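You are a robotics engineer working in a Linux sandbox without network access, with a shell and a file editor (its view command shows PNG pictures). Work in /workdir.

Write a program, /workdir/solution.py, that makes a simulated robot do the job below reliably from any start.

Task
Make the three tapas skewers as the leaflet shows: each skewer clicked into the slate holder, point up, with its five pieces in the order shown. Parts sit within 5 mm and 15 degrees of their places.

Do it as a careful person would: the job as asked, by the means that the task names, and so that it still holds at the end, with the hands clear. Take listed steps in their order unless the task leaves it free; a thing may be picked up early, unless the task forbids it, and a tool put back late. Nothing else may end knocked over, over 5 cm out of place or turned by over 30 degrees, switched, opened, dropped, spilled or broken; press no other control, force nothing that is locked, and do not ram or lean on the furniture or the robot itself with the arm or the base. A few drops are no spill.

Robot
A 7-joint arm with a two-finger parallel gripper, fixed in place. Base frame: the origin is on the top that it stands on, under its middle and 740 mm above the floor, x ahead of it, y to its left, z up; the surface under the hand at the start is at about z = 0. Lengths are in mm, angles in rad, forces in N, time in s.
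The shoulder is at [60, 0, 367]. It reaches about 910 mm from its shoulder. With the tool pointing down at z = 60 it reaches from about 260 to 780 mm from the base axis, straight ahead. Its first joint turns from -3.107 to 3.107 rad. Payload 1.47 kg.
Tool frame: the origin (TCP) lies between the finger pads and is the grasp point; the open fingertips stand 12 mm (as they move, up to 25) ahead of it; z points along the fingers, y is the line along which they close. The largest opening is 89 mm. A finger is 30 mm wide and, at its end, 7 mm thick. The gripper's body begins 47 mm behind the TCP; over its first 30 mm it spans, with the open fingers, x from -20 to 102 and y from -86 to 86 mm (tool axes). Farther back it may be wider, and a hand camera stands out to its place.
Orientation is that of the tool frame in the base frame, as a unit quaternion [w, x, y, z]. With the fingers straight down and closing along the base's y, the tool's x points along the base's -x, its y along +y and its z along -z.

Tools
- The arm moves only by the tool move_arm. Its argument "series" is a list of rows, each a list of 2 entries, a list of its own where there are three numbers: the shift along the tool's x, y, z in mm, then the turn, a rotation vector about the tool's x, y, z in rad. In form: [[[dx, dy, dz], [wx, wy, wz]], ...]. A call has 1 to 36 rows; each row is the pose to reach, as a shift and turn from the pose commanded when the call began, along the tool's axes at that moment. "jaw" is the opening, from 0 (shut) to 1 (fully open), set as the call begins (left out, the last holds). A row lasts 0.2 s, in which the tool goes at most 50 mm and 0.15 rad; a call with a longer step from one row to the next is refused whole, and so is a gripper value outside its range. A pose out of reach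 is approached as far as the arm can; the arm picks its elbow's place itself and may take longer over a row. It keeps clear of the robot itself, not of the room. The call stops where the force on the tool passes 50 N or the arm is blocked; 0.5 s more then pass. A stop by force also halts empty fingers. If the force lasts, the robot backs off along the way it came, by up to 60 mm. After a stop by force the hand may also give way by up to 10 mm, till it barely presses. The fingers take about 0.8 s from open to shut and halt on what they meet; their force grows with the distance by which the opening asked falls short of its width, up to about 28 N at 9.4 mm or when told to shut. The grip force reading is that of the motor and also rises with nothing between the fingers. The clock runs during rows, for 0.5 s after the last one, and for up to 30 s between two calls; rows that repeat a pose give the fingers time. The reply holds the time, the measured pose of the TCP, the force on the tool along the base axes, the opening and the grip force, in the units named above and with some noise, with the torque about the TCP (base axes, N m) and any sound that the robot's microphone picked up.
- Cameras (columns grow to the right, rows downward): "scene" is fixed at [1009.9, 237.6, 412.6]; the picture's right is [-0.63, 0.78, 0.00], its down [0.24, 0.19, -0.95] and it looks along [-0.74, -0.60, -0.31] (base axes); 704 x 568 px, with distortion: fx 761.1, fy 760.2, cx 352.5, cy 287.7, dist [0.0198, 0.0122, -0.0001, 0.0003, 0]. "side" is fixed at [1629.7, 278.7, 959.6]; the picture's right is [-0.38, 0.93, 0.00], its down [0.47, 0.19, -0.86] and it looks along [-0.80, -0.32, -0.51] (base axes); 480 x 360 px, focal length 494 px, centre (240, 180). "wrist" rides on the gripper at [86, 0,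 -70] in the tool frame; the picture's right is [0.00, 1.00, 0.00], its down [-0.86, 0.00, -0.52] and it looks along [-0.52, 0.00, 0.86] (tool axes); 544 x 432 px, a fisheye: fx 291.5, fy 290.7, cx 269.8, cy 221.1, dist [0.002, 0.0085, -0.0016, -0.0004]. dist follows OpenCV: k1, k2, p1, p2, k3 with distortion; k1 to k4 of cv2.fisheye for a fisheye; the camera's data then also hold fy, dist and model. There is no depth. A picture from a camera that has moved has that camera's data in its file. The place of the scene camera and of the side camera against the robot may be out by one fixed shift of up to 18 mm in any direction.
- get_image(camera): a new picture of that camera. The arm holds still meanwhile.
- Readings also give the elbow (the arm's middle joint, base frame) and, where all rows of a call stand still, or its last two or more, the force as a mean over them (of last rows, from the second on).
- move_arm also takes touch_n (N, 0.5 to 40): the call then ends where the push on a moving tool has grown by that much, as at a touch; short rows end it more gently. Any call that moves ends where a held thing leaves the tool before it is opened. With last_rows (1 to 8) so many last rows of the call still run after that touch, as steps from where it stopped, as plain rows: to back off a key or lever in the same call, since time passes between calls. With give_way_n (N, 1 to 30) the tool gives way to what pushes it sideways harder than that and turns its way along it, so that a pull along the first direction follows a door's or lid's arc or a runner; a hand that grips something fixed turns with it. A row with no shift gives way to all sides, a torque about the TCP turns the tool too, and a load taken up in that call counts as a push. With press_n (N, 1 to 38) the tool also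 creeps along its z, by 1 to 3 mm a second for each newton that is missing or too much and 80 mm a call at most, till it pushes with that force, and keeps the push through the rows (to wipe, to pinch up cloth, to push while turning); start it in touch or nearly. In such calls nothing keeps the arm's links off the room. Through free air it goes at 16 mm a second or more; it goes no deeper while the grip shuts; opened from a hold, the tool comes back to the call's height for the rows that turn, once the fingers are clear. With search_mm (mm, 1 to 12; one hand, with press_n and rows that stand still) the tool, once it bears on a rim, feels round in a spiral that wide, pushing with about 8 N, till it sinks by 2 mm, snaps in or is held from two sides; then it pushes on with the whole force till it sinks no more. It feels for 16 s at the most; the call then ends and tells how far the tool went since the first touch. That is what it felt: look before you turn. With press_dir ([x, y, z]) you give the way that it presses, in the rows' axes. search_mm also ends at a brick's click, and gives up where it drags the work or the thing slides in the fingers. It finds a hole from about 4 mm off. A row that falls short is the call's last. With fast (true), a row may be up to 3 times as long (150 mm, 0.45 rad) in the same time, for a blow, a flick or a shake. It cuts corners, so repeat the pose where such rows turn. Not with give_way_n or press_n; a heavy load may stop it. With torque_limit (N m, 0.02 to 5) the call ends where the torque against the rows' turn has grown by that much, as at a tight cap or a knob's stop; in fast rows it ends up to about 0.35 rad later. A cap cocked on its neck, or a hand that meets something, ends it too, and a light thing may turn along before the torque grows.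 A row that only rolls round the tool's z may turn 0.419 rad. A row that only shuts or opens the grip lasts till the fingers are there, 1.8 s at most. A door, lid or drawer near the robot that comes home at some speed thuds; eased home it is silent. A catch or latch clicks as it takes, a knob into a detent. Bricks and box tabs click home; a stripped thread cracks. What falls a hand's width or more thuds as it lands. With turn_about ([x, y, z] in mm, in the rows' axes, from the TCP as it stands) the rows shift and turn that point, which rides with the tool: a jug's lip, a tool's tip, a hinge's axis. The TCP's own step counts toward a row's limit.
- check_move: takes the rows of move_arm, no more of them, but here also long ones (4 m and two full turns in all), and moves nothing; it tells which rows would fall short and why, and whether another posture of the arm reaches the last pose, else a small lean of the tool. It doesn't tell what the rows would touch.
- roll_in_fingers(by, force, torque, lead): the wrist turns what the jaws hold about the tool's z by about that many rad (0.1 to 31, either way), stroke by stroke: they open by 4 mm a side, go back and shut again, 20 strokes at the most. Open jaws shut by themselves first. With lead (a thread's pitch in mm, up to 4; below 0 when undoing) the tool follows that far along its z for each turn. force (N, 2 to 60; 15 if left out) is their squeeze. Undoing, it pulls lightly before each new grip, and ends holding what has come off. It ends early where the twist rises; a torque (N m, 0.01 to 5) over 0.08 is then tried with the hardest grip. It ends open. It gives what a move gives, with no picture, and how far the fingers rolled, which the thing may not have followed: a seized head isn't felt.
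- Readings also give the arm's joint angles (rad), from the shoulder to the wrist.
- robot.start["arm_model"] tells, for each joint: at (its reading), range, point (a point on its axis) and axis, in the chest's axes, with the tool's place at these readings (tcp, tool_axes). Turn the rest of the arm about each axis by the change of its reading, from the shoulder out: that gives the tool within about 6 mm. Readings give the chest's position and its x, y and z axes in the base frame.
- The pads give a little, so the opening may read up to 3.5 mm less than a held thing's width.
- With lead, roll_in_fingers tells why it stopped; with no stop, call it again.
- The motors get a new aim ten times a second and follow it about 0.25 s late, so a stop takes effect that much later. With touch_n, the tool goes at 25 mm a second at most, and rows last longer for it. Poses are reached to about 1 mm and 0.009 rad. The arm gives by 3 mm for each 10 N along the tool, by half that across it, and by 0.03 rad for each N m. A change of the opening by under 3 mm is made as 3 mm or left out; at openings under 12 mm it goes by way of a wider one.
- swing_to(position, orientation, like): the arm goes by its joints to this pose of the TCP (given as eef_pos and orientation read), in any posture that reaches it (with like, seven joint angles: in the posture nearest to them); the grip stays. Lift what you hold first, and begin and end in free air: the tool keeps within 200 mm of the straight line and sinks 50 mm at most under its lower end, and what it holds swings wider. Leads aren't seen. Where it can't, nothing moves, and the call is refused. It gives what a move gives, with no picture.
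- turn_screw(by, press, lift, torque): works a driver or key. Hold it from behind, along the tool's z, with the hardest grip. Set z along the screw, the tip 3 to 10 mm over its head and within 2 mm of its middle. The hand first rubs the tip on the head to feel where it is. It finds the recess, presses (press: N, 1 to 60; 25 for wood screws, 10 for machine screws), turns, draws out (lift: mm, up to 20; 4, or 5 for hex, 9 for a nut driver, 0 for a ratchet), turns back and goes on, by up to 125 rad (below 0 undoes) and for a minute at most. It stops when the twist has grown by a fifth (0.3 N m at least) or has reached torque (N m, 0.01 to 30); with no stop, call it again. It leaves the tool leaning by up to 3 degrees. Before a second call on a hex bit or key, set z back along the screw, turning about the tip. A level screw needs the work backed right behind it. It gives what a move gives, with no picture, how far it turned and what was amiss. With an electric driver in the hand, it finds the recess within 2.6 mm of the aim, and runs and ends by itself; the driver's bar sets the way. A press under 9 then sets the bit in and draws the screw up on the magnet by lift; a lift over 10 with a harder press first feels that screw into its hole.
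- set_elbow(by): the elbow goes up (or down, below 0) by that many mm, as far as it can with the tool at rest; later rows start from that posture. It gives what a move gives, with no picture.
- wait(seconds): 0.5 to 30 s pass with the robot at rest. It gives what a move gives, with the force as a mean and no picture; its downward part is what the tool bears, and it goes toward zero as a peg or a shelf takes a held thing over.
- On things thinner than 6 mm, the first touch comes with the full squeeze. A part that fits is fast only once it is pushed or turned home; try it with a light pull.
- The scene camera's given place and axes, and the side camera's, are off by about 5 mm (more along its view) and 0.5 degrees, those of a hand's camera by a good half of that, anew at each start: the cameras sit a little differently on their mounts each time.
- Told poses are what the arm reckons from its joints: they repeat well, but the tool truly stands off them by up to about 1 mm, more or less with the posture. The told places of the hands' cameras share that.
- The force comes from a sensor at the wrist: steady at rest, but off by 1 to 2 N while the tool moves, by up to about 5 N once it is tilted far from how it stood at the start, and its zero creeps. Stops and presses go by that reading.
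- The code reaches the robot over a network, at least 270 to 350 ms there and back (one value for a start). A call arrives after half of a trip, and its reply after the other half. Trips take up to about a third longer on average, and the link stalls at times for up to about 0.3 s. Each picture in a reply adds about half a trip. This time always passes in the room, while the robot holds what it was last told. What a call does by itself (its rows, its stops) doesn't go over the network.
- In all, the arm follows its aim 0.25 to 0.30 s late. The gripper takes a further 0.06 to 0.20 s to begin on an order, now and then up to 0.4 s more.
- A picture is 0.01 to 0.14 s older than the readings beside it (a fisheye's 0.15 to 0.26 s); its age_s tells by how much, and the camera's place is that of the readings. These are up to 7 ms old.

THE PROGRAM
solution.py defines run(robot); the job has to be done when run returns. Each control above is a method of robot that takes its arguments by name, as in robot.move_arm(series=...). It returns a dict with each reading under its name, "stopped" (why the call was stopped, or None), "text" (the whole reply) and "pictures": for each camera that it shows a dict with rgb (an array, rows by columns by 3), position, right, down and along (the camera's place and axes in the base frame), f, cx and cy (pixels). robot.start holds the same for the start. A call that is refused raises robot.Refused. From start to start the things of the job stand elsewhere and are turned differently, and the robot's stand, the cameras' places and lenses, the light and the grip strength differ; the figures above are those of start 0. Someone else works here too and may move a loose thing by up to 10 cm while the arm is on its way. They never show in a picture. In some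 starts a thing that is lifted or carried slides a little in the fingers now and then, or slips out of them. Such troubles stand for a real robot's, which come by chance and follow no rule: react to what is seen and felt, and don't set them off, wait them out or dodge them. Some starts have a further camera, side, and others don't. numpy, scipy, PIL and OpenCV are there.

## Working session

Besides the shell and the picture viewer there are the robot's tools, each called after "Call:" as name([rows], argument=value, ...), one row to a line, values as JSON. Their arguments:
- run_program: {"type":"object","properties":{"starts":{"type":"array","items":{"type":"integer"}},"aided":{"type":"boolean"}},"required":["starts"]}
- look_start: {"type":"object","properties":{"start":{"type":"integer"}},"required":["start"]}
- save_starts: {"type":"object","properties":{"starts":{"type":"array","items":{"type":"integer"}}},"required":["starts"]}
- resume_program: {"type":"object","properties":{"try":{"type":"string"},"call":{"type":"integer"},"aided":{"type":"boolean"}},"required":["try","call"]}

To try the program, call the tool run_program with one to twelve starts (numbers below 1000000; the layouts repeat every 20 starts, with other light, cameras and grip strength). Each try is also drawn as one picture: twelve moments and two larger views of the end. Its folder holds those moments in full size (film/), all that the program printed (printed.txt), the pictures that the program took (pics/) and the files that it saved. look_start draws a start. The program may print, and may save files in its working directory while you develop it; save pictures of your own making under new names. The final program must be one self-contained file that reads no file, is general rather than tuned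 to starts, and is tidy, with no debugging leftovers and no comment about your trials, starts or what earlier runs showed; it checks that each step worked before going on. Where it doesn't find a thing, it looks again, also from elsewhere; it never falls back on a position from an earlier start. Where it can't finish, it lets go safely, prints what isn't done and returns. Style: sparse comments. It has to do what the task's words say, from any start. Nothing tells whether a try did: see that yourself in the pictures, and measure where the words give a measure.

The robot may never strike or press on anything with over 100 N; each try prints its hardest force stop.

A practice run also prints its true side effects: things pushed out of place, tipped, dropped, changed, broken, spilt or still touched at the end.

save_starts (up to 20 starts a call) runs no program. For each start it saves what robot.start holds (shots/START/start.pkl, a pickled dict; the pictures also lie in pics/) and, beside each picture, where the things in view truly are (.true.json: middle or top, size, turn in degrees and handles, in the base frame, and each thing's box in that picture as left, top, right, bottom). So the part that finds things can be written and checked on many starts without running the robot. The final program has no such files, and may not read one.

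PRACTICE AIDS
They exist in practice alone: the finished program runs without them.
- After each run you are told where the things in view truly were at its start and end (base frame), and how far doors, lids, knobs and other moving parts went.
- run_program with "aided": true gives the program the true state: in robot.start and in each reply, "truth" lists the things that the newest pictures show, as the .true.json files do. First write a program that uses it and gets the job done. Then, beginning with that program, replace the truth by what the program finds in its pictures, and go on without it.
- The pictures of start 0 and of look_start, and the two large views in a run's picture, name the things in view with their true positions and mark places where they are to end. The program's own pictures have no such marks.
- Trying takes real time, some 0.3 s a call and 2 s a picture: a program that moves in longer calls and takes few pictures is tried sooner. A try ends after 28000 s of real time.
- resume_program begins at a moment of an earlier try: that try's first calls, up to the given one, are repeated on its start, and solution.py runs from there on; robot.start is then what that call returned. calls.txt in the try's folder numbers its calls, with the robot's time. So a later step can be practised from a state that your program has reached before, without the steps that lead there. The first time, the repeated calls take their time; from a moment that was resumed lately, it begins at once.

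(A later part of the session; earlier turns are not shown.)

View /workdir/tmp/a.png

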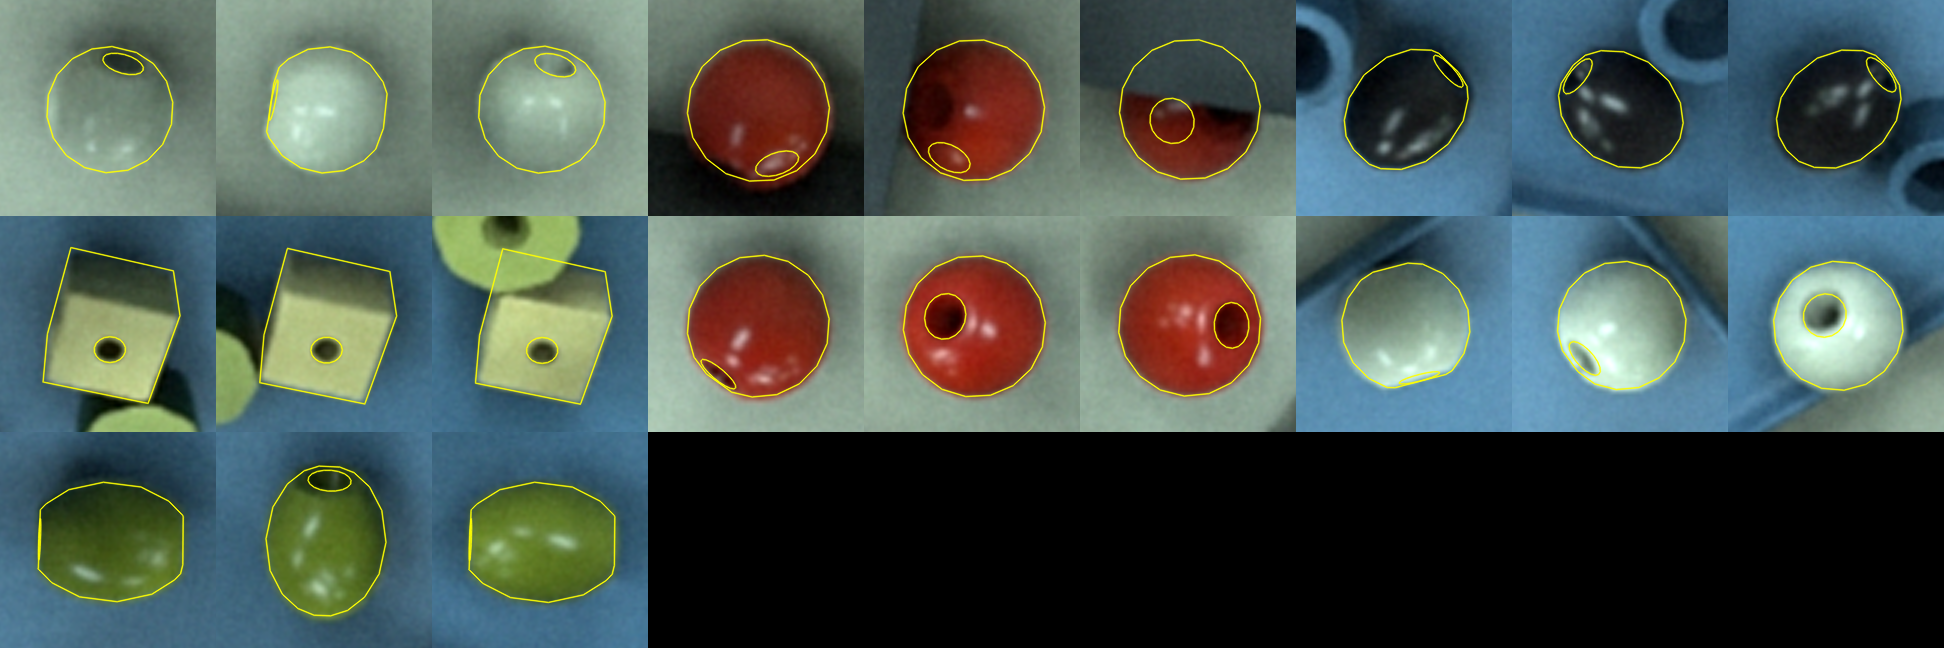

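```bash
cd /workdir && cat build.sh && wc -l dev/*.py && cat dev/p1_base.py
```

```text
#!/bin/bash
# build.sh dev|final [extra]
cd /workdir
if [ "$1" = final ]; then cat dev/p[0-9]_*.py | grep -v '#D$' > solution.py
else cat dev/p[0-9]_*.py $2 dev/dbg.py > solution.py; fi
python -m pyflakes solution.py 2>/dev/null; python -c "import ast;ast.parse(open('solution.py').read())"; wc -l solution.py
   56 dev/dbg.py
   19 dev/e1.py
   20 dev/e2.py
   16 dev/e3.py
   21 dev/e4.py
   28 dev/e5.py
   35 dev/e6.py
   25 dev/e7.py
   17 dev/e8.py
   38 dev/e9.py
   36 dev/kin.py
   38 dev/lib0.py
   40 dev/lib1.py
  252 dev/p1_base.py
   97 dev/p2_holder.py
  133 dev/p3_arm.py
  126 dev/p4_pieces.py
  182 dev/p5_world.py
  394 dev/p6_job.py
 1573 total
"""Three tapas skewers: click the skewers into the slate holder, then thread them layer by layer.

The hand leans, camera on top, so that the camera looks down the bore of the held piece
and the skewer passes between the hand's body and the camera.
"""
import itertools
from collections import namedtuple
from functools import cached_property

import cv2
import numpy as np
from scipy.optimize import least_squares
from scipy.spatial.transform import Rotation

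RECIPES = {
    "red": ["gherkin", "onion", "tomato", "black olive", "green olive"],
    "yellow": ["chorizo", "cheese", "green olive", "cheese", "tomato"],
    "white": ["chorizo", "onion", "gherkin", "green olive", "black olive"],
}

# end: radius of the flat end; grips: openings to try for a light hold; colours: see View.tint.
Shape = namedtuple("Shape", "radius height end bore grips colours")
SHAPES = {
    "green olive": Shape(11.0, 26.0, 5.5, 3.8, [19.4], [(-0.11, -0.66, -0.52)]),
    "black olive": Shape(10.0, 22.0, 5.0, 3.8, [17.2], [(-0.09, 0.22, -1.7), (-0.1, 0.25, -1.1)]),
    "onion": Shape(11.8, 20.0, 6.3, 3.8, [21.2], [(-0.01, 0.03, 0.05)]),
    "tomato": Shape(13.1, 24.0, 5.5, 4.0, [22.7], [(1.2, -0.72, -0.65)]),
    "chorizo": Shape(15.0, 12.0, 14.8, 3.4, [28.6, 26.9], [(0.72, -0.45, -0.75)]),
    "gherkin": Shape(12.0, 16.0, 11.8, 3.4, [21.4], [(-0.04, -0.41, -0.1), (-0.4, -0.3, -1.2)]),
    "cheese": Shape(10.0, 16.0, 9.9, 2.8, [18.2], [(0.06, -0.25, 0.05)]),
    "handle": Shape(6.0, 40.0, 5.9, 1.6, [0.0], [(0.27, -0.45, -0.3)]),
}
TRAY_BLUE = 0.44
HOLDER_SIZE = np.array([220.0, 90.0, 32.0])
HOLE_PITCH, DOT_OFFSET, DOT_RADIUS = 70.0, 30.0, 6.0
HANDLE_LENGTH, SHAFT_LENGTH, SEAT_DEPTH = 40.0, 122.0, 18.0
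TRAY_FLOOR, TRAY_RIM, SOCKET_TOP = 4.0, 10.0, 18.0

UP = np.array([0.0, 0.0, 1.0])
FULL_OPENING, FINGERTIP, LEAN = 89.0, 25.0, 38.0


class Trouble(Exception):
    pass


def unit(v):
    return v / np.linalg.norm(v, axis=-1, keepdims=True)


def turn(vector):
    return Rotation.from_rotvec(vector).as_matrix()


def angle_between(a, b):
    return Rotation.from_matrix(a.T @ b).magnitude()


def heading(degrees):
    angle = np.radians(degrees)
    return np.stack([np.cos(angle), np.sin(angle), 0 * angle], axis=-1)


def bearing(v):
    return np.degrees(np.arctan2(v[1], v[0]))


def wrap(degrees, period=360.0):
    return (degrees + period / 2) % period - period / 2


def yawed(degrees):
    return turn(np.multiply.outer(np.radians(degrees), UP))


def apart(a, b):
    return np.linalg.norm((a - b)[..., :2], axis=-1)


def attitude(azimuth, lean):
    """Tool axes with the camera toward the azimuth and the body leaning away from it."""
    h, s, c = heading(azimuth), np.sin(np.radians(lean)), np.cos(np.radians(lean))
    x, z = c * h + s * UP, s * h - c * UP
    return np.column_stack([x, np.cross(z, x), z])


def lattice(low, high, step):
    ticks = [np.linspace(a, b, int(np.ceil((b - a) / step)) + 1) for a, b in zip(low, high)]
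    return np.stack(np.meshgrid(*ticks), axis=-1).reshape(-1, len(ticks))


def climb(score, start, spread, count=60, rounds=6):
    """Cross-entropy search for the parameters with the highest score."""
    random = np.random.default_rng(0)
    best, spread = np.array(start, float), np.array(spread, float)
    for _ in range(rounds):
        tries = best + spread * random.standard_normal((count, len(best)))
        tries[0] = best
        values = score(tries)
        best = tries[values.argmax()]
        elite = tries[np.argsort(-values)[:max(count // 8, 5)]]
        spread = 0.25 * spread + 0.6 * np.sqrt(((elite - best) ** 2).mean(axis=0))
    return best, values.max()


def hand_boxes(opening):
    """Corners (low, high) of the hand's parts in the tool frame, for y >= 0; fingers first."""
    w, tip = opening / 2, FINGERTIP - 13 * (opening / FULL_OPENING) ** 3
    return np.array([
        [(-15, w, tip - 42), (15, w + 7, tip)],
        [(-12, w, tip - 60), (12, w + 13, tip - 14)],
        [(-15, w, -50), (15, w + 30, tip - 42)],
        [(-15, w, -90), (15, 53 + 0.74 * w, -32)],
        [(-24, 0, -90), (28, 52, -47)],
        [(-38, 0, -160), (38, 52, -85)],
        [(-56, 0, -140), (-24, 20, -83)],
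        [(-50, 0, -330), (50, 50, -160)],
        [(38, 0, -140), (90, 10, -108)],
        [(74, 0, -108), (113, 16, -66)],
    ], float)


class View:
    """One picture of the hand's fisheye, with the error of its mount taken out."""

    def __init__(self, picture, p, R, opening, mount, white=None):
        self.rgb = picture["rgb"].astype(np.float32)
        self.focal = np.array([picture["f"], picture["fy"]])
        self.centre = np.array([picture["cx"], picture["cy"]])
        self.dist = picture["dist"]
        self.told = (np.array(picture["position"]),
                     np.column_stack([picture["right"], picture["down"], picture["along"]]))
        self.p, self.R, self.opening, self.white = p, R, opening, white
        self.remount(mount)

    def remount(self, mount):
        position, axes = self.told
        self.eye = position + axes @ mount[3:]
        self.axes = axes @ turn(mount[:3])

    def stretch(self, angle):
        a2, k = angle * angle, self.dist
        return 1 + a2 * (k[0] + a2 * (k[1] + a2 * (k[2] + a2 * k[3])))

    def project(self, points):
        q = (points - self.eye) @ self.axes
        r = np.hypot(q[..., 0], q[..., 1]) + 1e-9
        angle = np.minimum(np.arctan2(r, q[..., 2]), 1.6)
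        return q[..., :2] * (angle * self.stretch(angle) / r)[..., None] * self.focal + self.centre

    def on_level(self, point, z):
        """Where the line of sight through the point meets the level z."""
        return self.eye + (point - self.eye) * (z - self.eye[2]) / (point[2] - self.eye[2])

    @cached_property
    def tint(self):
        """Red against green, blue against yellow and brightness: logarithms, nought for the table."""
        r, g, b = cv2.split(np.log(cv2.GaussianBlur(self.rgb, (0, 0), 0.7) / self.white + 0.04))
        return np.dstack([r - g, b - (r + g) / 2, (r + g) / 2]).astype(np.float32)

    @cached_property
    def slopes(self):
        weighted = np.dstack([self.tint[..., :2], np.exp(self.tint[..., 2] / 2) * 1.6])
        return [cv2.Sobel(weighted, -1, *order, scale=1 / 8) for order in ((1, 0), (0, 1))]

    @cached_property
    def free(self):
        """1 where the picture shows the room, 0 on the hand and outside the image circle."""
        mask = np.zeros(self.rgb.shape[:2], np.float32)
        cv2.circle(mask, self.centre.astype(int), int(1.08 * self.focal[0]), 1, -1)
        for side, (low, high) in itertools.product((1, -1), hand_boxes(self.opening)[:5]):
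            self.cover(mask, self.p + (lattice(low, high, 20) * [1, side, 1]) @ self.R.T)
        return mask

    def cover(self, mask, points):
        cv2.fillConvexPoly(mask, cv2.convexHull(self.project(points).round().astype(np.int32)), 0)

    def at(self, image, points):
        return sample(image, self.project(points))


def sample(image, pixels):
    grid = pixels.reshape(-1, pixels.shape[-2] if pixels.ndim > 1 else 1, 2).astype(np.float32)
    values = cv2.remap(image, grid[..., 0], grid[..., 1], cv2.INTER_LINEAR)
    return values.reshape(pixels.shape[:-1] + image.shape[2:])


def level_grid(centre, reach, step):
    """Points of a level square round the centre; rows run along y, columns along x."""
    t = np.arange(-reach, reach + step / 2, step)
    x, y = np.meshgrid(t, t)
    return centre + np.dstack([x, y, np.zeros_like(x)])


def ring_mean(image, inner, outer):
    n = int(outer + 1)
    r = np.hypot(*np.mgrid[-n:n + 1, -n:n + 1])
    kernel = np.clip(outer + 0.5 - r, 0, 1) * np.clip(r - inner + 0.5, 0, 1)
    return cv2.filter2D(image, -1, kernel / kernel.sum())


def peaks(score, least, spacing):
    top = cv2.dilate(score, np.ones((2 * spacing + 1,) * 2, np.uint8))
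    found = np.argwhere((score >= top) & (score > least))
    return [tuple(i) for i in found[np.argsort(-score[tuple(found.T)])]]


def unlike(tints, colour):
    """Distance from a colour in units of its usual scatter."""
    noise = 0.04 + 0.03 * colour[2] ** 2
    spread = np.float32([noise + 0.14 * abs(colour[0]), noise + 0.02 + 0.18 * abs(colour[1]), 0.35])
    return np.linalg.norm((tints - np.float32(colour)) / spread, axis=-1)


class Kinematics:
    def __init__(self, start):
        model, chest = start["arm_model"], np.array(start["chest position"])
        self.at = np.array(model["at"])
        self.low, self.high = np.array(model["range"]).T
        self.points = np.array(model["point"]) + chest
        self.axes = unit(np.array(model["axis"]))
        self.tcp = np.array(model["tcp"]) + chest
        self.tool = Rotation.from_matrix(np.array(model["tool_axes"]).T).as_matrix()
        self.foot = self.points[0] * [1, 1, 0]

    def forward(self, q):
        R, t, points, axes = np.eye(3), np.zeros(3), [], []
        for point, axis, step in zip(self.points, self.axes, turn(self.axes * (q - self.at)[:, None])):
            points.append(R @ point + t)
            axes.append(R @ axis)
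            t = t + R @ (point - step @ point)
            R = R @ step
        return R @ self.tcp + t, R @ self.tool, np.array(points), np.array(axes)

    def margin(self, q):
        """Distance in rad from the joint limits, the stretched elbow and the flat wrist."""
        return min((q - self.low).min(), (self.high - q).min(), q[3] - 0.45, q[5] - 0.1)

    def posture(self, p, R):
        """An elbow-up posture for the pose, swivelled off the joint limits, and its margin."""
        facing = bearing(p - 200 * R[:, 2] - self.foot)
        roll = wrap(facing - bearing(np.cross(UP, R[:, 1])) + 40) - 40
        q = np.array([np.radians(facing), 0.3, 0.0, 2.0, 0.0, 1.0, np.clip(np.radians(roll), -2.7, 2.7)])
        for i in range(30):
            at, tool, points, axes = self.forward(q)
            error = np.append((p - at) / 300, Rotation.from_matrix(R @ tool.T).as_rotvec())
            J = np.vstack([np.cross(axes, at - points).T / 300, axes.T])
            inverse = J.T @ np.linalg.inv(J @ J.T + 1e-3 * np.eye(6))
            relief = (np.maximum(self.low + 0.4 - q, 0) - np.maximum(q - self.high + 0.4, 0)) * (i < 22)
            step = inverse @ error + 2 * (relief - inverse @ J @ relief)
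            q = q + step * min(1.0, 0.4 / (np.abs(step).max() + 1e-9))
        return q, self.margin(q) if np.linalg.norm(error) < 3e-3 else -1.0
```

```bash
cd /workdir && cat dev/p2_holder.py dev/p3_arm.py
```

```text
def on_slate(view, dots):
    """Whether the holder that goes with the dots would be dark nearly all over."""
    holder = Holder.from_dots(dots)
    top = holder.top + lattice((-100, -36, 0), (100, 18, 0), 10) @ yawed(holder.yaw).T
    return np.percentile(view.at(view.rgb, top)[:, 1], 75) < 0.7 * view.at(view.rgb, dots[2])[1]


def find_dots(view):
    """Rough places of the holder's red, yellow and white dots, or None."""
    step = 1.5
    grid = level_grid(np.append(view.eye[:2], HOLDER_SIZE[2]), 450, step)
    top = view.at(view.rgb, grid) + 4
    spot, around = ring_mean(top, -1, 4 / step), ring_mean(top, 9 / step, 13 / step)
    contrast = np.log(spot[..., 0] / around.max(axis=2))
    kinds = {"red": [], "yellow": [], "white": []}
    for i in peaks(contrast, 0.35, 6)[:200]:
        r, g, b = spot[i]
        kind = "red" if r > 1.35 * g else "yellow" if g > 1.5 * b else "white"
        kinds[kind].append((grid[i], contrast[i]))
    best, best_score = None, 0.0
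    for (red, a), (yellow, b) in itertools.product(kinds["red"], kinds["yellow"]):
        if abs(np.linalg.norm(red - yellow) - HOLE_PITCH) < 5:
            for white, c in kinds["white"]:
                dots = np.array([red, yellow, white])
                if np.linalg.norm(red + white - 2 * yellow) < 6 and min(a, b, c) > best_score and on_slate(view, dots):
                    best, best_score = dots, min(a, b, c)
    return best


def dot_place(view, guess):
    """The middle of the dot near the guess, or None if it isn't seen whole."""
    step = 0.33
    grid = level_grid(guess, 15, step)
    red = cv2.GaussianBlur(view.at(view.rgb, grid)[..., 0], (0, 0), 1.0)
    slate, bright = np.percentile(red, [35, 96])
    _, _, stats, centres = cv2.connectedComponentsWithStats((red > (slate + bright) / 2).astype(np.uint8))
    for (x, y, w, h, area), centre in zip(stats[1:], centres[1:]):
        round_enough = np.abs(np.array([w, h, 2 * np.sqrt(area / np.pi)]) * step - 2 * DOT_RADIUS).max() < 1.8
        if round_enough and bright > 1.4 * slate and min(x, y) > 0 and max(x + w, y + h) < len(red):
            return grid[0, 0] + np.append(centre * step, 0)
    return None


class Holder:
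    """Middle of the slate's top and its yaw; its x runs from the white dot to the red one."""

    def __init__(self, top, yaw):
        self.top, self.yaw = top, yaw

    @classmethod
    def from_dots(cls, dots):
        yaw = bearing(dots[0] - dots[2])
        return cls(dots.mean(axis=0) - DOT_OFFSET * heading(yaw + 90), yaw)

    def place(self, x, y=0.0, z=0.0):
        return self.top + yawed(self.yaw) @ [x, y, z]

    def hole(self, index):
        return self.place((1 - index) * HOLE_PITCH)

    def dots(self):
        return np.array([self.place((1 - index) * HOLE_PITCH, DOT_OFFSET) for index in range(3)])


def finger_offset(views):
    """How far to the side of the tool's axis the middle between the fingers shows."""
    step = 0.1
    y, z = np.meshgrid(np.arange(-700, 701) * step, np.arange(-15, 8, 2.0))
    lines = np.dstack([np.full_like(y, 15), y, z])
    shade = np.mean([np.log(view.at(view.rgb, view.p + lines @ view.R.T)[..., 1] + 10) for view in views], axis=0)
    match = sum(np.convolve(edges, -edges) for edges in np.gradient(cv2.GaussianBlur(shade, (0, 0), 2), axis=1))
    middle = len(match) // 2
    return (match[middle - 50:middle + 51].argmax() - 50) * step / 2


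def calibrate(views, holder):
    """The camera's mount error and the holder, from the dots in views from several sides."""
    seen = [(view, i, dot_place(view, dot)) for view in views for i, dot in enumerate(holder.dots())]
    seen = [(view, i, view.project(place)) for view, i, place in seen if place is not None]
    if len(seen) < 9:
        raise Trouble("the holder's dots are not seen well enough")

    def misfit(x):
        dots = Holder(x[6:9], x[9]).dots()
        for view in views:
            view.remount(x[:6])
        errors = [view.project(dots[i]) - pixel for view, i, pixel in seen]
        priors = [x[:3] / 0.005, x[3:6] / 3.0, [(x[8] - HOLDER_SIZE[2]) / 1.0]]
        return np.concatenate(errors + [0.3 * np.concatenate(priors)])

    fit = least_squares(misfit, np.concatenate([np.zeros(6), holder.top, [holder.yaw]]),
                        x_scale=[0.003] * 3 + [1.0] * 7, loss="soft_l1")
    if np.abs(misfit(fit.x)).max() > 3:
        raise Trouble("the views of the holder disagree")
    return fit.x[:6] - [0, 0, 0, finger_offset(views), 0, 0], Holder(fit.x[6:9], fit.x[9])


class Pose:
    """The hand by its pinch point (level with the pads' lowest corner), azimuth and lean."""

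    def __init__(self, point, azimuth, lean=LEAN):
        self.point, self.azimuth, self.lean = np.array(point, float), azimuth, lean
        self.R = attitude(azimuth, lean)
        x = -13 * np.clip(lean / LEAN, -1, 1)
        self.p = self.point - self.R @ [x, 0, FINGERTIP] + UP * (15 - abs(x)) * abs(self.R[2, 0])

    def at(self, z):
        return Pose([*self.point[:2], z], self.azimuth, self.lean)

    def shifted(self, by):
        return Pose(self.point + by, self.azimuth, self.lean)

    def toward(self, goal, step):
        by, azimuth, lean = goal.point - self.point, goal.azimuth - self.azimuth, goal.lean - self.lean
        n = int(np.ceil(max(np.linalg.norm(by) / step, np.hypot(azimuth, lean) / 7.0, 1e-6)))
        return [Pose(self.point + by * t, self.azimuth + azimuth * t, self.lean + lean * t)
                for t in np.arange(1, n + 1) / n]


def clearance(poses, opening, cloud):
    """Least gap between the hand and the obstacles; at the fingers a gap counts threefold."""
    boxes = hand_boxes(opening)
    middle, half, weight = boxes.mean(axis=1), np.diff(boxes, axis=1)[:, 0] / 2, np.ones(len(boxes))
    weight[:2] = 3
    least = 50.0
    for pose in poses:
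        local = (cloud[:, :3] - pose.p) @ pose.R
        local[:, 1] = np.abs(local[:, 1])
        near = (local[:, 1] < 125) & (np.abs(local[:, 0] - 28) < 125) & (local[:, 2] < 55)
        gaps = np.linalg.norm(np.maximum(np.abs(local[near, None] - middle) - half, 0), axis=2) - cloud[near, 3:]
        lowest = pose.p[2] + middle @ pose.R[2] - half @ np.abs(pose.R[2])
        least = min(least, (gaps * weight).min(initial=least), lowest[2:].min() - TRAY_FLOOR)
        if least <= 0:
            break
    return least


class Arm:
    def __init__(self, robot):
        self.robot, self.model, self.pose = robot, Kinematics(robot.start), None
        self.mount, self.white, self.snaps = np.zeros(6), None, 0
        self.read(robot.start)
        self.aim = self.p, self.R

    def read(self, reply):
        self.p, self.R = np.array(reply["eef_pos"]), Rotation.from_quat(np.roll(reply["orientation"], -1)).as_matrix()
        self.opening, self.squeeze, self.stopped = reply["opening"], reply["grasp_force"], reply.get("stopped") or ""
        self.snaps += any(line.startswith("heard") and "snap" in line for line in reply.get("text", "").splitlines())

    def rows(self, frames):
        p, R = self.aim
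        return [[(R.T @ (to - p)).tolist(), Rotation.from_matrix(R.T @ axes).as_rotvec().tolist()]
                for to, axes in frames]

    def follow(self, frames, width=None, **options):
        """Runs the frames; the aim is mostly kept by dead reckoning, which is steadier than the readings."""
        if width is not None:
            options["jaw"] = float(np.clip(width / FULL_OPENING, 0, 1))
        for i in range(0, len(frames), 36):
            part = frames[i:i + 36]
            self.read(self.robot.move_arm(series=self.rows(part), **options))
            p, R = part[-1]
            off = max(np.linalg.norm(self.p - p), 130 * angle_between(self.R, R))
            if self.stopped or off > 4:
                self.aim = self.p, self.R
                return False
            gain = 0.2 if off < 1.2 else 0.6
            self.aim = p + gain * (self.p - p), R @ turn(gain * Rotation.from_matrix(R.T @ self.R).as_rotvec())
        return True

    def go(self, *goals, step=40.0, **options):
        poses = [self.pose]
        for goal in goals:
            poses += poses[-1].toward(goal, step)
        arrived = self.follow([(pose.p, pose.R) for pose in poses[1:] + poses[-1:]], **options)
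        near = min(poses, key=lambda pose: np.linalg.norm(pose.p - self.p) + 200 * angle_between(pose.R, self.R))
        self.pose = poses[-1] if arrived else near.shifted(self.p - near.p)
        return arrived

    def spot(self, point):
        """Tool coordinates of a point once the closing fingers have centred it."""
        return (point - self.p) @ self.R * [1, 0, 1]

    def where(self, spot):
        return self.p + self.R @ spot

    def bring(self, spot, target, **options):
        """Shifts a spot of the tool to the target, reckoned from where the tool reads now."""
        self.aim, self.pose = (self.p, self.aim[1]), self.pose.shifted(self.p - self.pose.p)
        return self.go(self.pose.shifted(target - self.where(spot)), **options)

    def rise(self, z, **options):
        """Straight up from wherever the tool is."""
        n = int(np.ceil(max(z - self.p[2], 1) / 40))
        p, R = self.aim
        return self.follow([(p + UP * max(z - p[2], 0) * k / n, R) for k in range(1, n + 1)], **options)

    def grip(self, width):
        self.follow([self.aim] * 2, width)

    def press(self, force, rows, **options):
        """Pushes straight down."""
        self.read(self.robot.move_arm(series=self.rows([self.aim] * rows), press_n=force,
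                                      press_dir=(-self.aim[1][2]).tolist(), **options))
        self.aim, self.pose = (self.p, self.R), self.pose.shifted(self.p - self.pose.p)

    def swing(self, pose):
        q, _ = self.model.posture(pose.p, pose.R)
        orientation = np.roll(Rotation.from_matrix(pose.R).as_quat(), 1)
        self.read(self.robot.swing_to(position=pose.p.tolist(), orientation=orientation.tolist(), like=q.tolist()))
        arrived = not self.stopped and np.linalg.norm(self.p - pose.p) < 4
        self.aim, self.pose = ((pose.p, pose.R), pose) if arrived else ((self.p, self.R), None)
        return arrived

    def ease(self, *poses):
        return min(self.model.posture(pose.p, pose.R)[1] for pose in poses)

    def facing(self, point):
        return bearing(point - self.model.foot)

    def unwound(self, point, azimuth):
        """The azimuth, counted so that the wrist need not pass its stop."""
        middle = self.facing(point) + 40
        return middle + wrap(azimuth - middle)

    def look(self):
        picture = self.robot.get_image(camera="wrist")["pictures"]["wrist"]
        return View(picture, self.p, self.R, self.opening, self.mount, self.white)
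```

```bash
cd /workdir && cat dev/p4_pieces.py dev/p5_world.py
```

```text
CIRCLE = heading(np.arange(5, 366, 20.0))


def silhouettes(kind, centres, frames, eye):
    """Closed outlines of a shape as seen from the eye, for many places at once."""
    shape, sight = SHAPES[kind], centres - eye
    along = unit(sight)
    across = unit(np.cross(along, [0.6, 0.8, 0.0]))
    normals = CIRCLE @ np.stack([across, np.cross(along, across), along], axis=1)
    normals = (normals - (along * shape.radius / np.linalg.norm(sight, axis=1)[:, None])[:, None]) @ frames
    half = shape.height / 2
    if kind == "cheese":
        points = np.sign(normals) * [shape.radius, shape.radius, half]
    else:
        c2, flat = half ** 2 / (1 - (shape.end / shape.radius) ** 2), np.hypot(normals[..., :1], normals[..., 1:2])
        z = np.clip(c2 * normals[..., 2:] / np.sqrt(c2 * normals[..., 2:] ** 2 + (shape.radius * flat) ** 2), -half, half)
        points = np.dstack([normals[..., :2] / flat * shape.radius * np.sqrt(1 - z * z / c2), z])
    return centres[:, None] + points @ frames.transpose(0, 2, 1)


def edge_strength(view, curves, steps):
    """Mean strength, 0 to 1, of the picture's edges along each of the curves."""
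    pixels = view.project(curves)
    runs = np.diff(pixels, axis=1)[:, :, None]
    length = np.linalg.norm(runs, axis=-1) + 1e-6
    pixels = (pixels[:, :-1, None] + runs * (np.arange(steps)[:, None] + 0.5) / steps).reshape(len(curves), -1, 2)
    dx, dy = (sample(image, pixels).reshape(runs.shape[:2] + (steps, 3)) for image in view.slopes)
    across = np.linalg.norm(dx * runs[..., 1:] - dy * runs[..., :1], axis=-1) / length
    along = np.linalg.norm(dx * runs[..., :1] + dy * runs[..., 1:], axis=-1) / length
    strength = np.maximum(across - 0.7 * along, 0)
    return ((strength / (strength + 0.12)).mean(axis=2) * length[..., 0]).sum(axis=1) / length.sum(axis=(1, 2))


def evidence(view, kind, centres, frames):
    """How well the outline and the mouth of the bore show, for many places at once."""
    shape = SHAPES[kind]
    facing = (unit(view.eye - centres) * frames[:, :, 2]).sum(axis=1)
    ends = centres + np.sign(facing)[:, None] * frames[:, :, 2] * shape.height / 2

    def on_end(curve):
        return ends[:, None] + curve @ frames.transpose(0, 2, 1)

    outline = edge_strength(view, silhouettes(kind, centres, frames, view.eye), 5 if kind == "cheese" else 2)
    if shape.end > 0.9 * shape.radius:
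        rim = heading(np.arange(45, 406, 90.0)) * np.sqrt(2) if kind == "cheese" else CIRCLE
        outline = 0.6 * outline + 0.4 * edge_strength(view, on_end(rim * shape.end), 36 // (len(rim) - 1))
    mouth = edge_strength(view, on_end(CIRCLE[::2] * shape.bore), 2)
    return outline, mouth * np.clip(3 * np.abs(facing) - 0.5, 0, 1)


class Piece:
    """A piece by its middle and its axes; the third axis runs along the bore."""

    def __init__(self, kind, centre, frame=np.eye(3)):
        self.kind, self.shape, self.centre, self.frame = kind, SHAPES[kind], np.array(centre, float), frame

    @property
    def upright(self):
        return abs(self.frame[2, 2]) > 0.97

    def fitted(self, views, pose, spread, count=60, rounds=6):
        """The best fitting piece among pose(parameters), which gives centres and frames."""
        def score(tries):
            seen = [evidence(view, self.kind, *pose(tries)) for view in views]
            return np.mean([outline + 0.35 * mouth for outline, mouth in seen], axis=0)

        best, value = climb(score, np.zeros(len(spread)), spread, count, rounds)
        centres, frames = pose(best[None])
        piece = Piece(self.kind, centres[0], frames[0])
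        piece.outline, piece.mouth = np.mean([evidence(view, self.kind, centres, frames) for view in views], axis=0)[:, 0]
        piece.off_colour = np.mean([piece.colour_misfit(view) for view in views])
        piece.merit = value - 0.12 * piece.off_colour
        return piece

    def standing(self, views, spread=2.5):
        """Fits the place on its level, and for cheese the turn."""
        def pose(tries):
            return self.centre + tries * [1, 1, 0], yawed(tries[:, 2]) @ self.frame

        if self.kind == "cheese":
            return self.fitted(views, pose, [spread, spread, 25.0], 160, 7)
        return self.fitted(views, pose, [spread, spread, 0.0])

    def lying(self, views, floor, tilt, yaw, spread):
        """Fits the place and the direction of the bore, which is tilted by about so much."""
        shape, rounded = self.shape, self.shape.end < 0.9 * self.shape.radius
        height = (shape.radius + shape.height / 2) / 2 if tilt < 70 else shape.radius * (0.95 if self.kind != "cheese" else 1)
        centre = np.append(self.centre[:2], floor + height)

        def pose(tries):
            tilts = turn(np.outer(np.radians(tilt + tries[:, 4]), [0, 1, 0]))
            return centre + tries[:, :3], yawed(yaw + tries[:, 3]) @ tilts

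        return self.fitted(views, pose, [2.0, 2.0, 0.5, spread, 5.0 * rounded], 100, 7)

    def resting(self, views, floor):
        """The best fit among all the ways in which the piece may have come to rest."""
        fits = [Piece(self.kind, [*self.centre[:2], floor + self.shape.height / 2]).standing(views)]
        fits += [self.lying(views, floor, 90, yaw, 15) for yaw in range(0, 180, 30)]
        if self.shape.end < 0.9 * self.shape.radius:
            fits += [self.lying(views, floor, 50, yaw, 20) for yaw in range(0, 360, 40)]
        note([round(float(f.merit), 2) for f in fits])  #D
        return max(fits, key=lambda piece: piece.merit)

    def tints(self, view):
        outline = silhouettes(self.kind, self.centre[None], self.frame[None], view.eye)[0]
        return view.at(view.tint, self.centre + (outline - self.centre) * np.array([0.5, 0.7])[:, None, None]).reshape(-1, 3)

    def colour_misfit(self, view):
        tints = self.tints(view)
        return np.percentile(np.min([unlike(tints, colour) for colour in self.shape.colours], axis=0), 40)


def blobs(view, centre, reach):
    """Places and tints of whatever is about as large as a piece and unlike its surroundings."""
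    step = 2.0
    grid = level_grid(np.append(centre[:2], 14.0), reach, step)
    top = view.at(view.tint, grid)
    inside, smooth = ring_mean(top, 2 / step, 8 / step), cv2.GaussianBlur(top, (0, 0), 1.0)
    shifts = (heading(np.arange(0, 360, 30.0))[:, :2] * 21 / step).round().astype(int)
    contrast = np.sort([np.linalg.norm((inside - np.roll(smooth, shift, (0, 1))) * [1.5, 1.5, 1], axis=2)
                        for shift in shifts], axis=0)[1:5].mean(axis=0)
    return [(grid[i], inside[i]) for i in peaks(contrast.astype(np.float32), 0.15, 7)
            if min(*i, len(grid) - max(i)) > 21 / step]


LEAFLET = (-212.0, 0.0), (212.0, 306.0)
LEAFLET_LEAN = 30.0
DARK_PRINT = [((73, 26), (195, 75)), ((-46, 21), (45, 43)), ((-195, 208), (-78, 238))]
PEDESTAL = (-135.0, -132.0, 105.0), (155.0, 132.0, 105.0)


def on_leaflet(places, spots):
    """Points of the leaning board, for its places (x, y, yaw) and spots (across, up) on it."""
    lean = np.radians(LEAFLET_LEAN)
    points = np.column_stack([-spots[:, 0], -np.sin(lean) * spots[:, 1], np.cos(lean) * spots[:, 1]])
    return points @ np.swapaxes(yawed(places[..., 2]), -1, -2) + (places * [1, 1, 0])[..., None, :]


def border(low, high, step):
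    points = lattice(low, high, step)
    return points[(np.isclose(points, low) | np.isclose(points, high))[:, :2].any(axis=1)]


def find_leaflet(views, holder):
    def match(gap):
        dark = np.vstack([border(np.add(low, 3), np.add(high, -3), 9) for low, high in DARK_PRINT])
        light = np.vstack([border(np.add(low, -gap), np.add(high, gap), 9) for low, high in DARK_PRINT])

        def score(places):
            total = 0.0
            for view, (spots, sign) in itertools.product(views, ((dark, -1), (light, 1))):
                pixels = view.project(on_leaflet(places, spots))
                shade = np.clip(sample(view.tint, pixels)[..., 2] + 0.5, -0.3, 0.3)
                total = total + sign * (shade * sample(view.free, pixels)).mean(axis=1)
            return total / len(views)
        return score

    behind = np.append(holder.place(0, -170)[:2], holder.yaw)
    place, _ = climb(match(7), behind, [50, 30, 8], 500, 5)
    place, quality = climb(match(3), place, [4, 4, 1], 100, 6)
    note("leaflet", place, quality)  #D
    if quality < 0.07:
        raise Trouble("the leaflet is not found")
    return place


def find_trays(views, holder):
    """Middle, half size and yaw of each tray."""
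    step = 2.0
    grid = level_grid(holder.top * [1, 1, 0] + 8 * UP, 600, step)
    seen = [view.at(view.free, grid) * unit(view.eye - grid)[..., 2] ** 4 for view in views]
    blue = sum(w * (view.at(view.tint, grid)[..., 1] > TRAY_BLUE / 2) for view, w in zip(views, seen))
    mask = cv2.morphologyEx((blue > 0.5 * sum(seen) + 0.01).astype(np.uint8), cv2.MORPH_OPEN, np.ones((7, 7)))
    trays = []
    for contour in cv2.findContours(mask, cv2.RETR_EXTERNAL, cv2.CHAIN_APPROX_NONE)[0]:
        middle, size, yaw = cv2.minAreaRect(contour)
        if min(size) * step > 150:
            trays.append(((grid[0, 0] + np.append(middle, 0) * step) * [1, 1, 0], np.array(size) * step / 2, yaw))
    return trays


def woodiness(views, feet, heights):
    """For upright skewers on the feet: how far the shafts stand out from what is beside them."""
    total, weight = 0.0, 1e-6
    for view in views:
        shafts = feet[..., None, :] * [1, 1, 0] + np.outer(heights, UP)
        side = 4.5 * unit(np.cross(shafts - view.eye, UP))
        wood = view.tint @ np.float32([1.0, -1.0, 0.0])
        left, middle, right = (view.at(wood, shafts + k * side) for k in (-1, 0, 1))
        seen = view.at(view.free, shafts)
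        total = total + (seen * np.clip(middle - (left + right) / 2 - np.abs(left - right) / 2, 0, 0.5)).sum(axis=-1)
        weight = weight + seen.sum(axis=-1)
    return total / (weight + len(heights) / 2)


def find_skewers(views, trays):
    """Feet of the skewers that stand on the trays."""
    heights, found = TRAY_FLOOR + HANDLE_LENGTH + np.linspace(8, 0.8 * SHAFT_LENGTH, 8), []
    for middle, half, _ in trays:
        grid = level_grid(middle + TRAY_FLOOR * UP, half.max(), 2.0)
        score = woodiness(views, grid, heights).astype(np.float32)
        for i in peaks(score, 0.06, 12)[:5]:
            near = level_grid(grid[i], 2.5, 0.25).reshape(-1, 3)
            fine = woodiness(views, near, heights)
            note("skewer?", near[fine.argmax()], round(fine.max(), 2))  #D
            if fine.max() > 0.13:
                found.append(near[fine.argmax()])
    return found


class World:
    """What stands where: the holder, the leaflet, the trays, the skewers and the pieces."""

    def __init__(self):
        self.holder = self.table = self.leaflet = None
        self.trays, self.skewers, self.sockets, self.pieces, self.stacks = [], [], [], [], {}

    def survey(self, views, holder):
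        self.holder, self.table = holder, holder.top[2] - HOLDER_SIZE[2]
        self.leaflet, self.trays = find_leaflet(views, holder), find_trays(views, holder)
        self.skewers, self.pieces = find_skewers(views, self.trays), []
        self.sockets = self.sockets or list(self.skewers)
        for view in views:
            self.observe(view)

    def surface(self, point):
        if (np.abs((point - self.holder.top) @ yawed(self.holder.yaw))[:2] < HOLDER_SIZE[:2] / 2).all():
            return self.holder.top[2]
        inside = any((np.abs((point - middle) @ yawed(yaw))[:2] < half).all() for middle, half, yaw in self.trays)
        return self.table + TRAY_FLOOR * inside

    def stack_top(self, index):
        filled = sum(SHAPES[kind].height for kind in self.stacks[index])
        return self.holder.hole(index) + UP * (HANDLE_LENGTH - SEAT_DEPTH + filled)

    def point_of(self, index):
        return self.holder.hole(index) + UP * (HANDLE_LENGTH - SEAT_DEPTH + SHAFT_LENGTH)

    def posts(self):
        """Upright round things as (foot, top, radius)."""
        posts = [(foot, foot[2] + SOCKET_TOP - TRAY_FLOOR, 11.0) for foot in self.sockets]
        for foot in self.skewers:
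            posts += [(foot, foot[2] + HANDLE_LENGTH, 6.0), (foot, foot[2] + HANDLE_LENGTH + SHAFT_LENGTH, 2.0)]
        for index, stack in self.stacks.items():
            foot = self.holder.hole(index)
            posts += [(foot, self.stack_top(index)[2], 15.0 if stack else 6.0), (foot, self.point_of(index)[2], 2.0)]
        return posts

    def obstacles(self, but=None):
        """Balls (x, y, z, radius) on everything that the hand must keep off, but one thing."""
        size = HOLDER_SIZE / 2 * [1, 1, 0]
        parts = [(self.holder.top + lattice(-size, size, 7) @ yawed(self.holder.yaw).T, 0.0),
                 (on_leaflet(self.leaflet, lattice(*LEAFLET, 11)), 4.0), (lattice(*PEDESTAL, 14), 2.0)]
        for middle, half, yaw in self.trays:
            rim = border([*(2.5 - half), 0], [*(half - 2.5), 0], 3) @ yawed(yaw).T
            parts.append((middle + rim + UP * (self.table + TRAY_RIM - 3), 3.0))
        for foot, top, radius in self.posts():
            if but is None or apart(foot, but) > 5:
                parts.append((lattice(foot, [*foot[:2], max(top - 0.6 * radius, foot[2])], 5), radius))
        for piece in self.pieces:
            if but is None or apart(piece.centre, but) > 5:
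                parts.append((piece.centre[None], 1.15 * max(piece.shape.radius, piece.shape.height / 2) + 1))
        return np.vstack([np.column_stack([points, np.full(len(points), radius)]) for points, radius in parts])

    def open_to_view(self, view):
        """1 where a loose piece would show in the picture."""
        mask = view.free.copy()
        for low in lattice(LEAFLET[0], np.array(LEAFLET[1]) - [106, 102], 106):
            view.cover(mask, on_leaflet(self.leaflet, lattice(low + [0, 6], low + [106, 108], 55)))
        view.cover(mask, lattice(*PEDESTAL, 60))
        for foot, top, radius in self.posts():
            if radius > 3:
                view.cover(mask, np.vstack([foot + CIRCLE * radius, [*foot[:2], top] + CIRCLE * radius]))
        return mask

    def identify(self, view, spot, tint):
        """The standing piece that explains a blob best."""
        fits = []
        for kind in sorted(set(sum(RECIPES.values(), []))):
            if min(unlike(tint, colour) for colour in SHAPES[kind].colours) < 5:
                level = self.surface(view.on_level(spot, self.holder.top[2] + 10))
                level = level if level > SOCKET_TOP else self.surface(spot)
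                fits.append(Piece(kind, view.on_level(spot, level + SHAPES[kind].height / 2)).standing([view]))
        return max(fits, key=lambda piece: piece.merit, default=None)

    def observe(self, view):
        """Brings the pieces up to date where the picture shows them well."""
        mask = self.open_to_view(view)

        def shown(point):
            steep = view.eye[2] - point[2] > 0.75 * np.linalg.norm(view.eye - point)
            return steep and view.at(mask, point + CIRCLE * 11).min() > 0.99

        found = []
        for spot, tint in blobs(view, view.eye, 0.9 * view.eye[2] + 20):
            if shown(spot) and apart(spot, self.holder.top) < 480:
                piece = self.identify(view, spot, tint)
                if piece and piece.merit > 0.2: note("   blob", piece.kind, piece.centre, np.round([piece.merit, piece.outline, piece.mouth, piece.off_colour], 2).tolist())  #D
                if piece and piece.merit > 0.42 and piece.outline > 0.33:
                    found.append(piece)
        kept = [piece for piece in self.pieces if not shown(piece.centre) or piece.colour_misfit(view) < 2.5]
        self.pieces = []
        for piece in sorted(found, key=lambda piece: -piece.merit) + kept:
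            if all(apart(piece.centre, other.centre) > 16 for other in self.pieces):
                self.pieces.append(piece)
```

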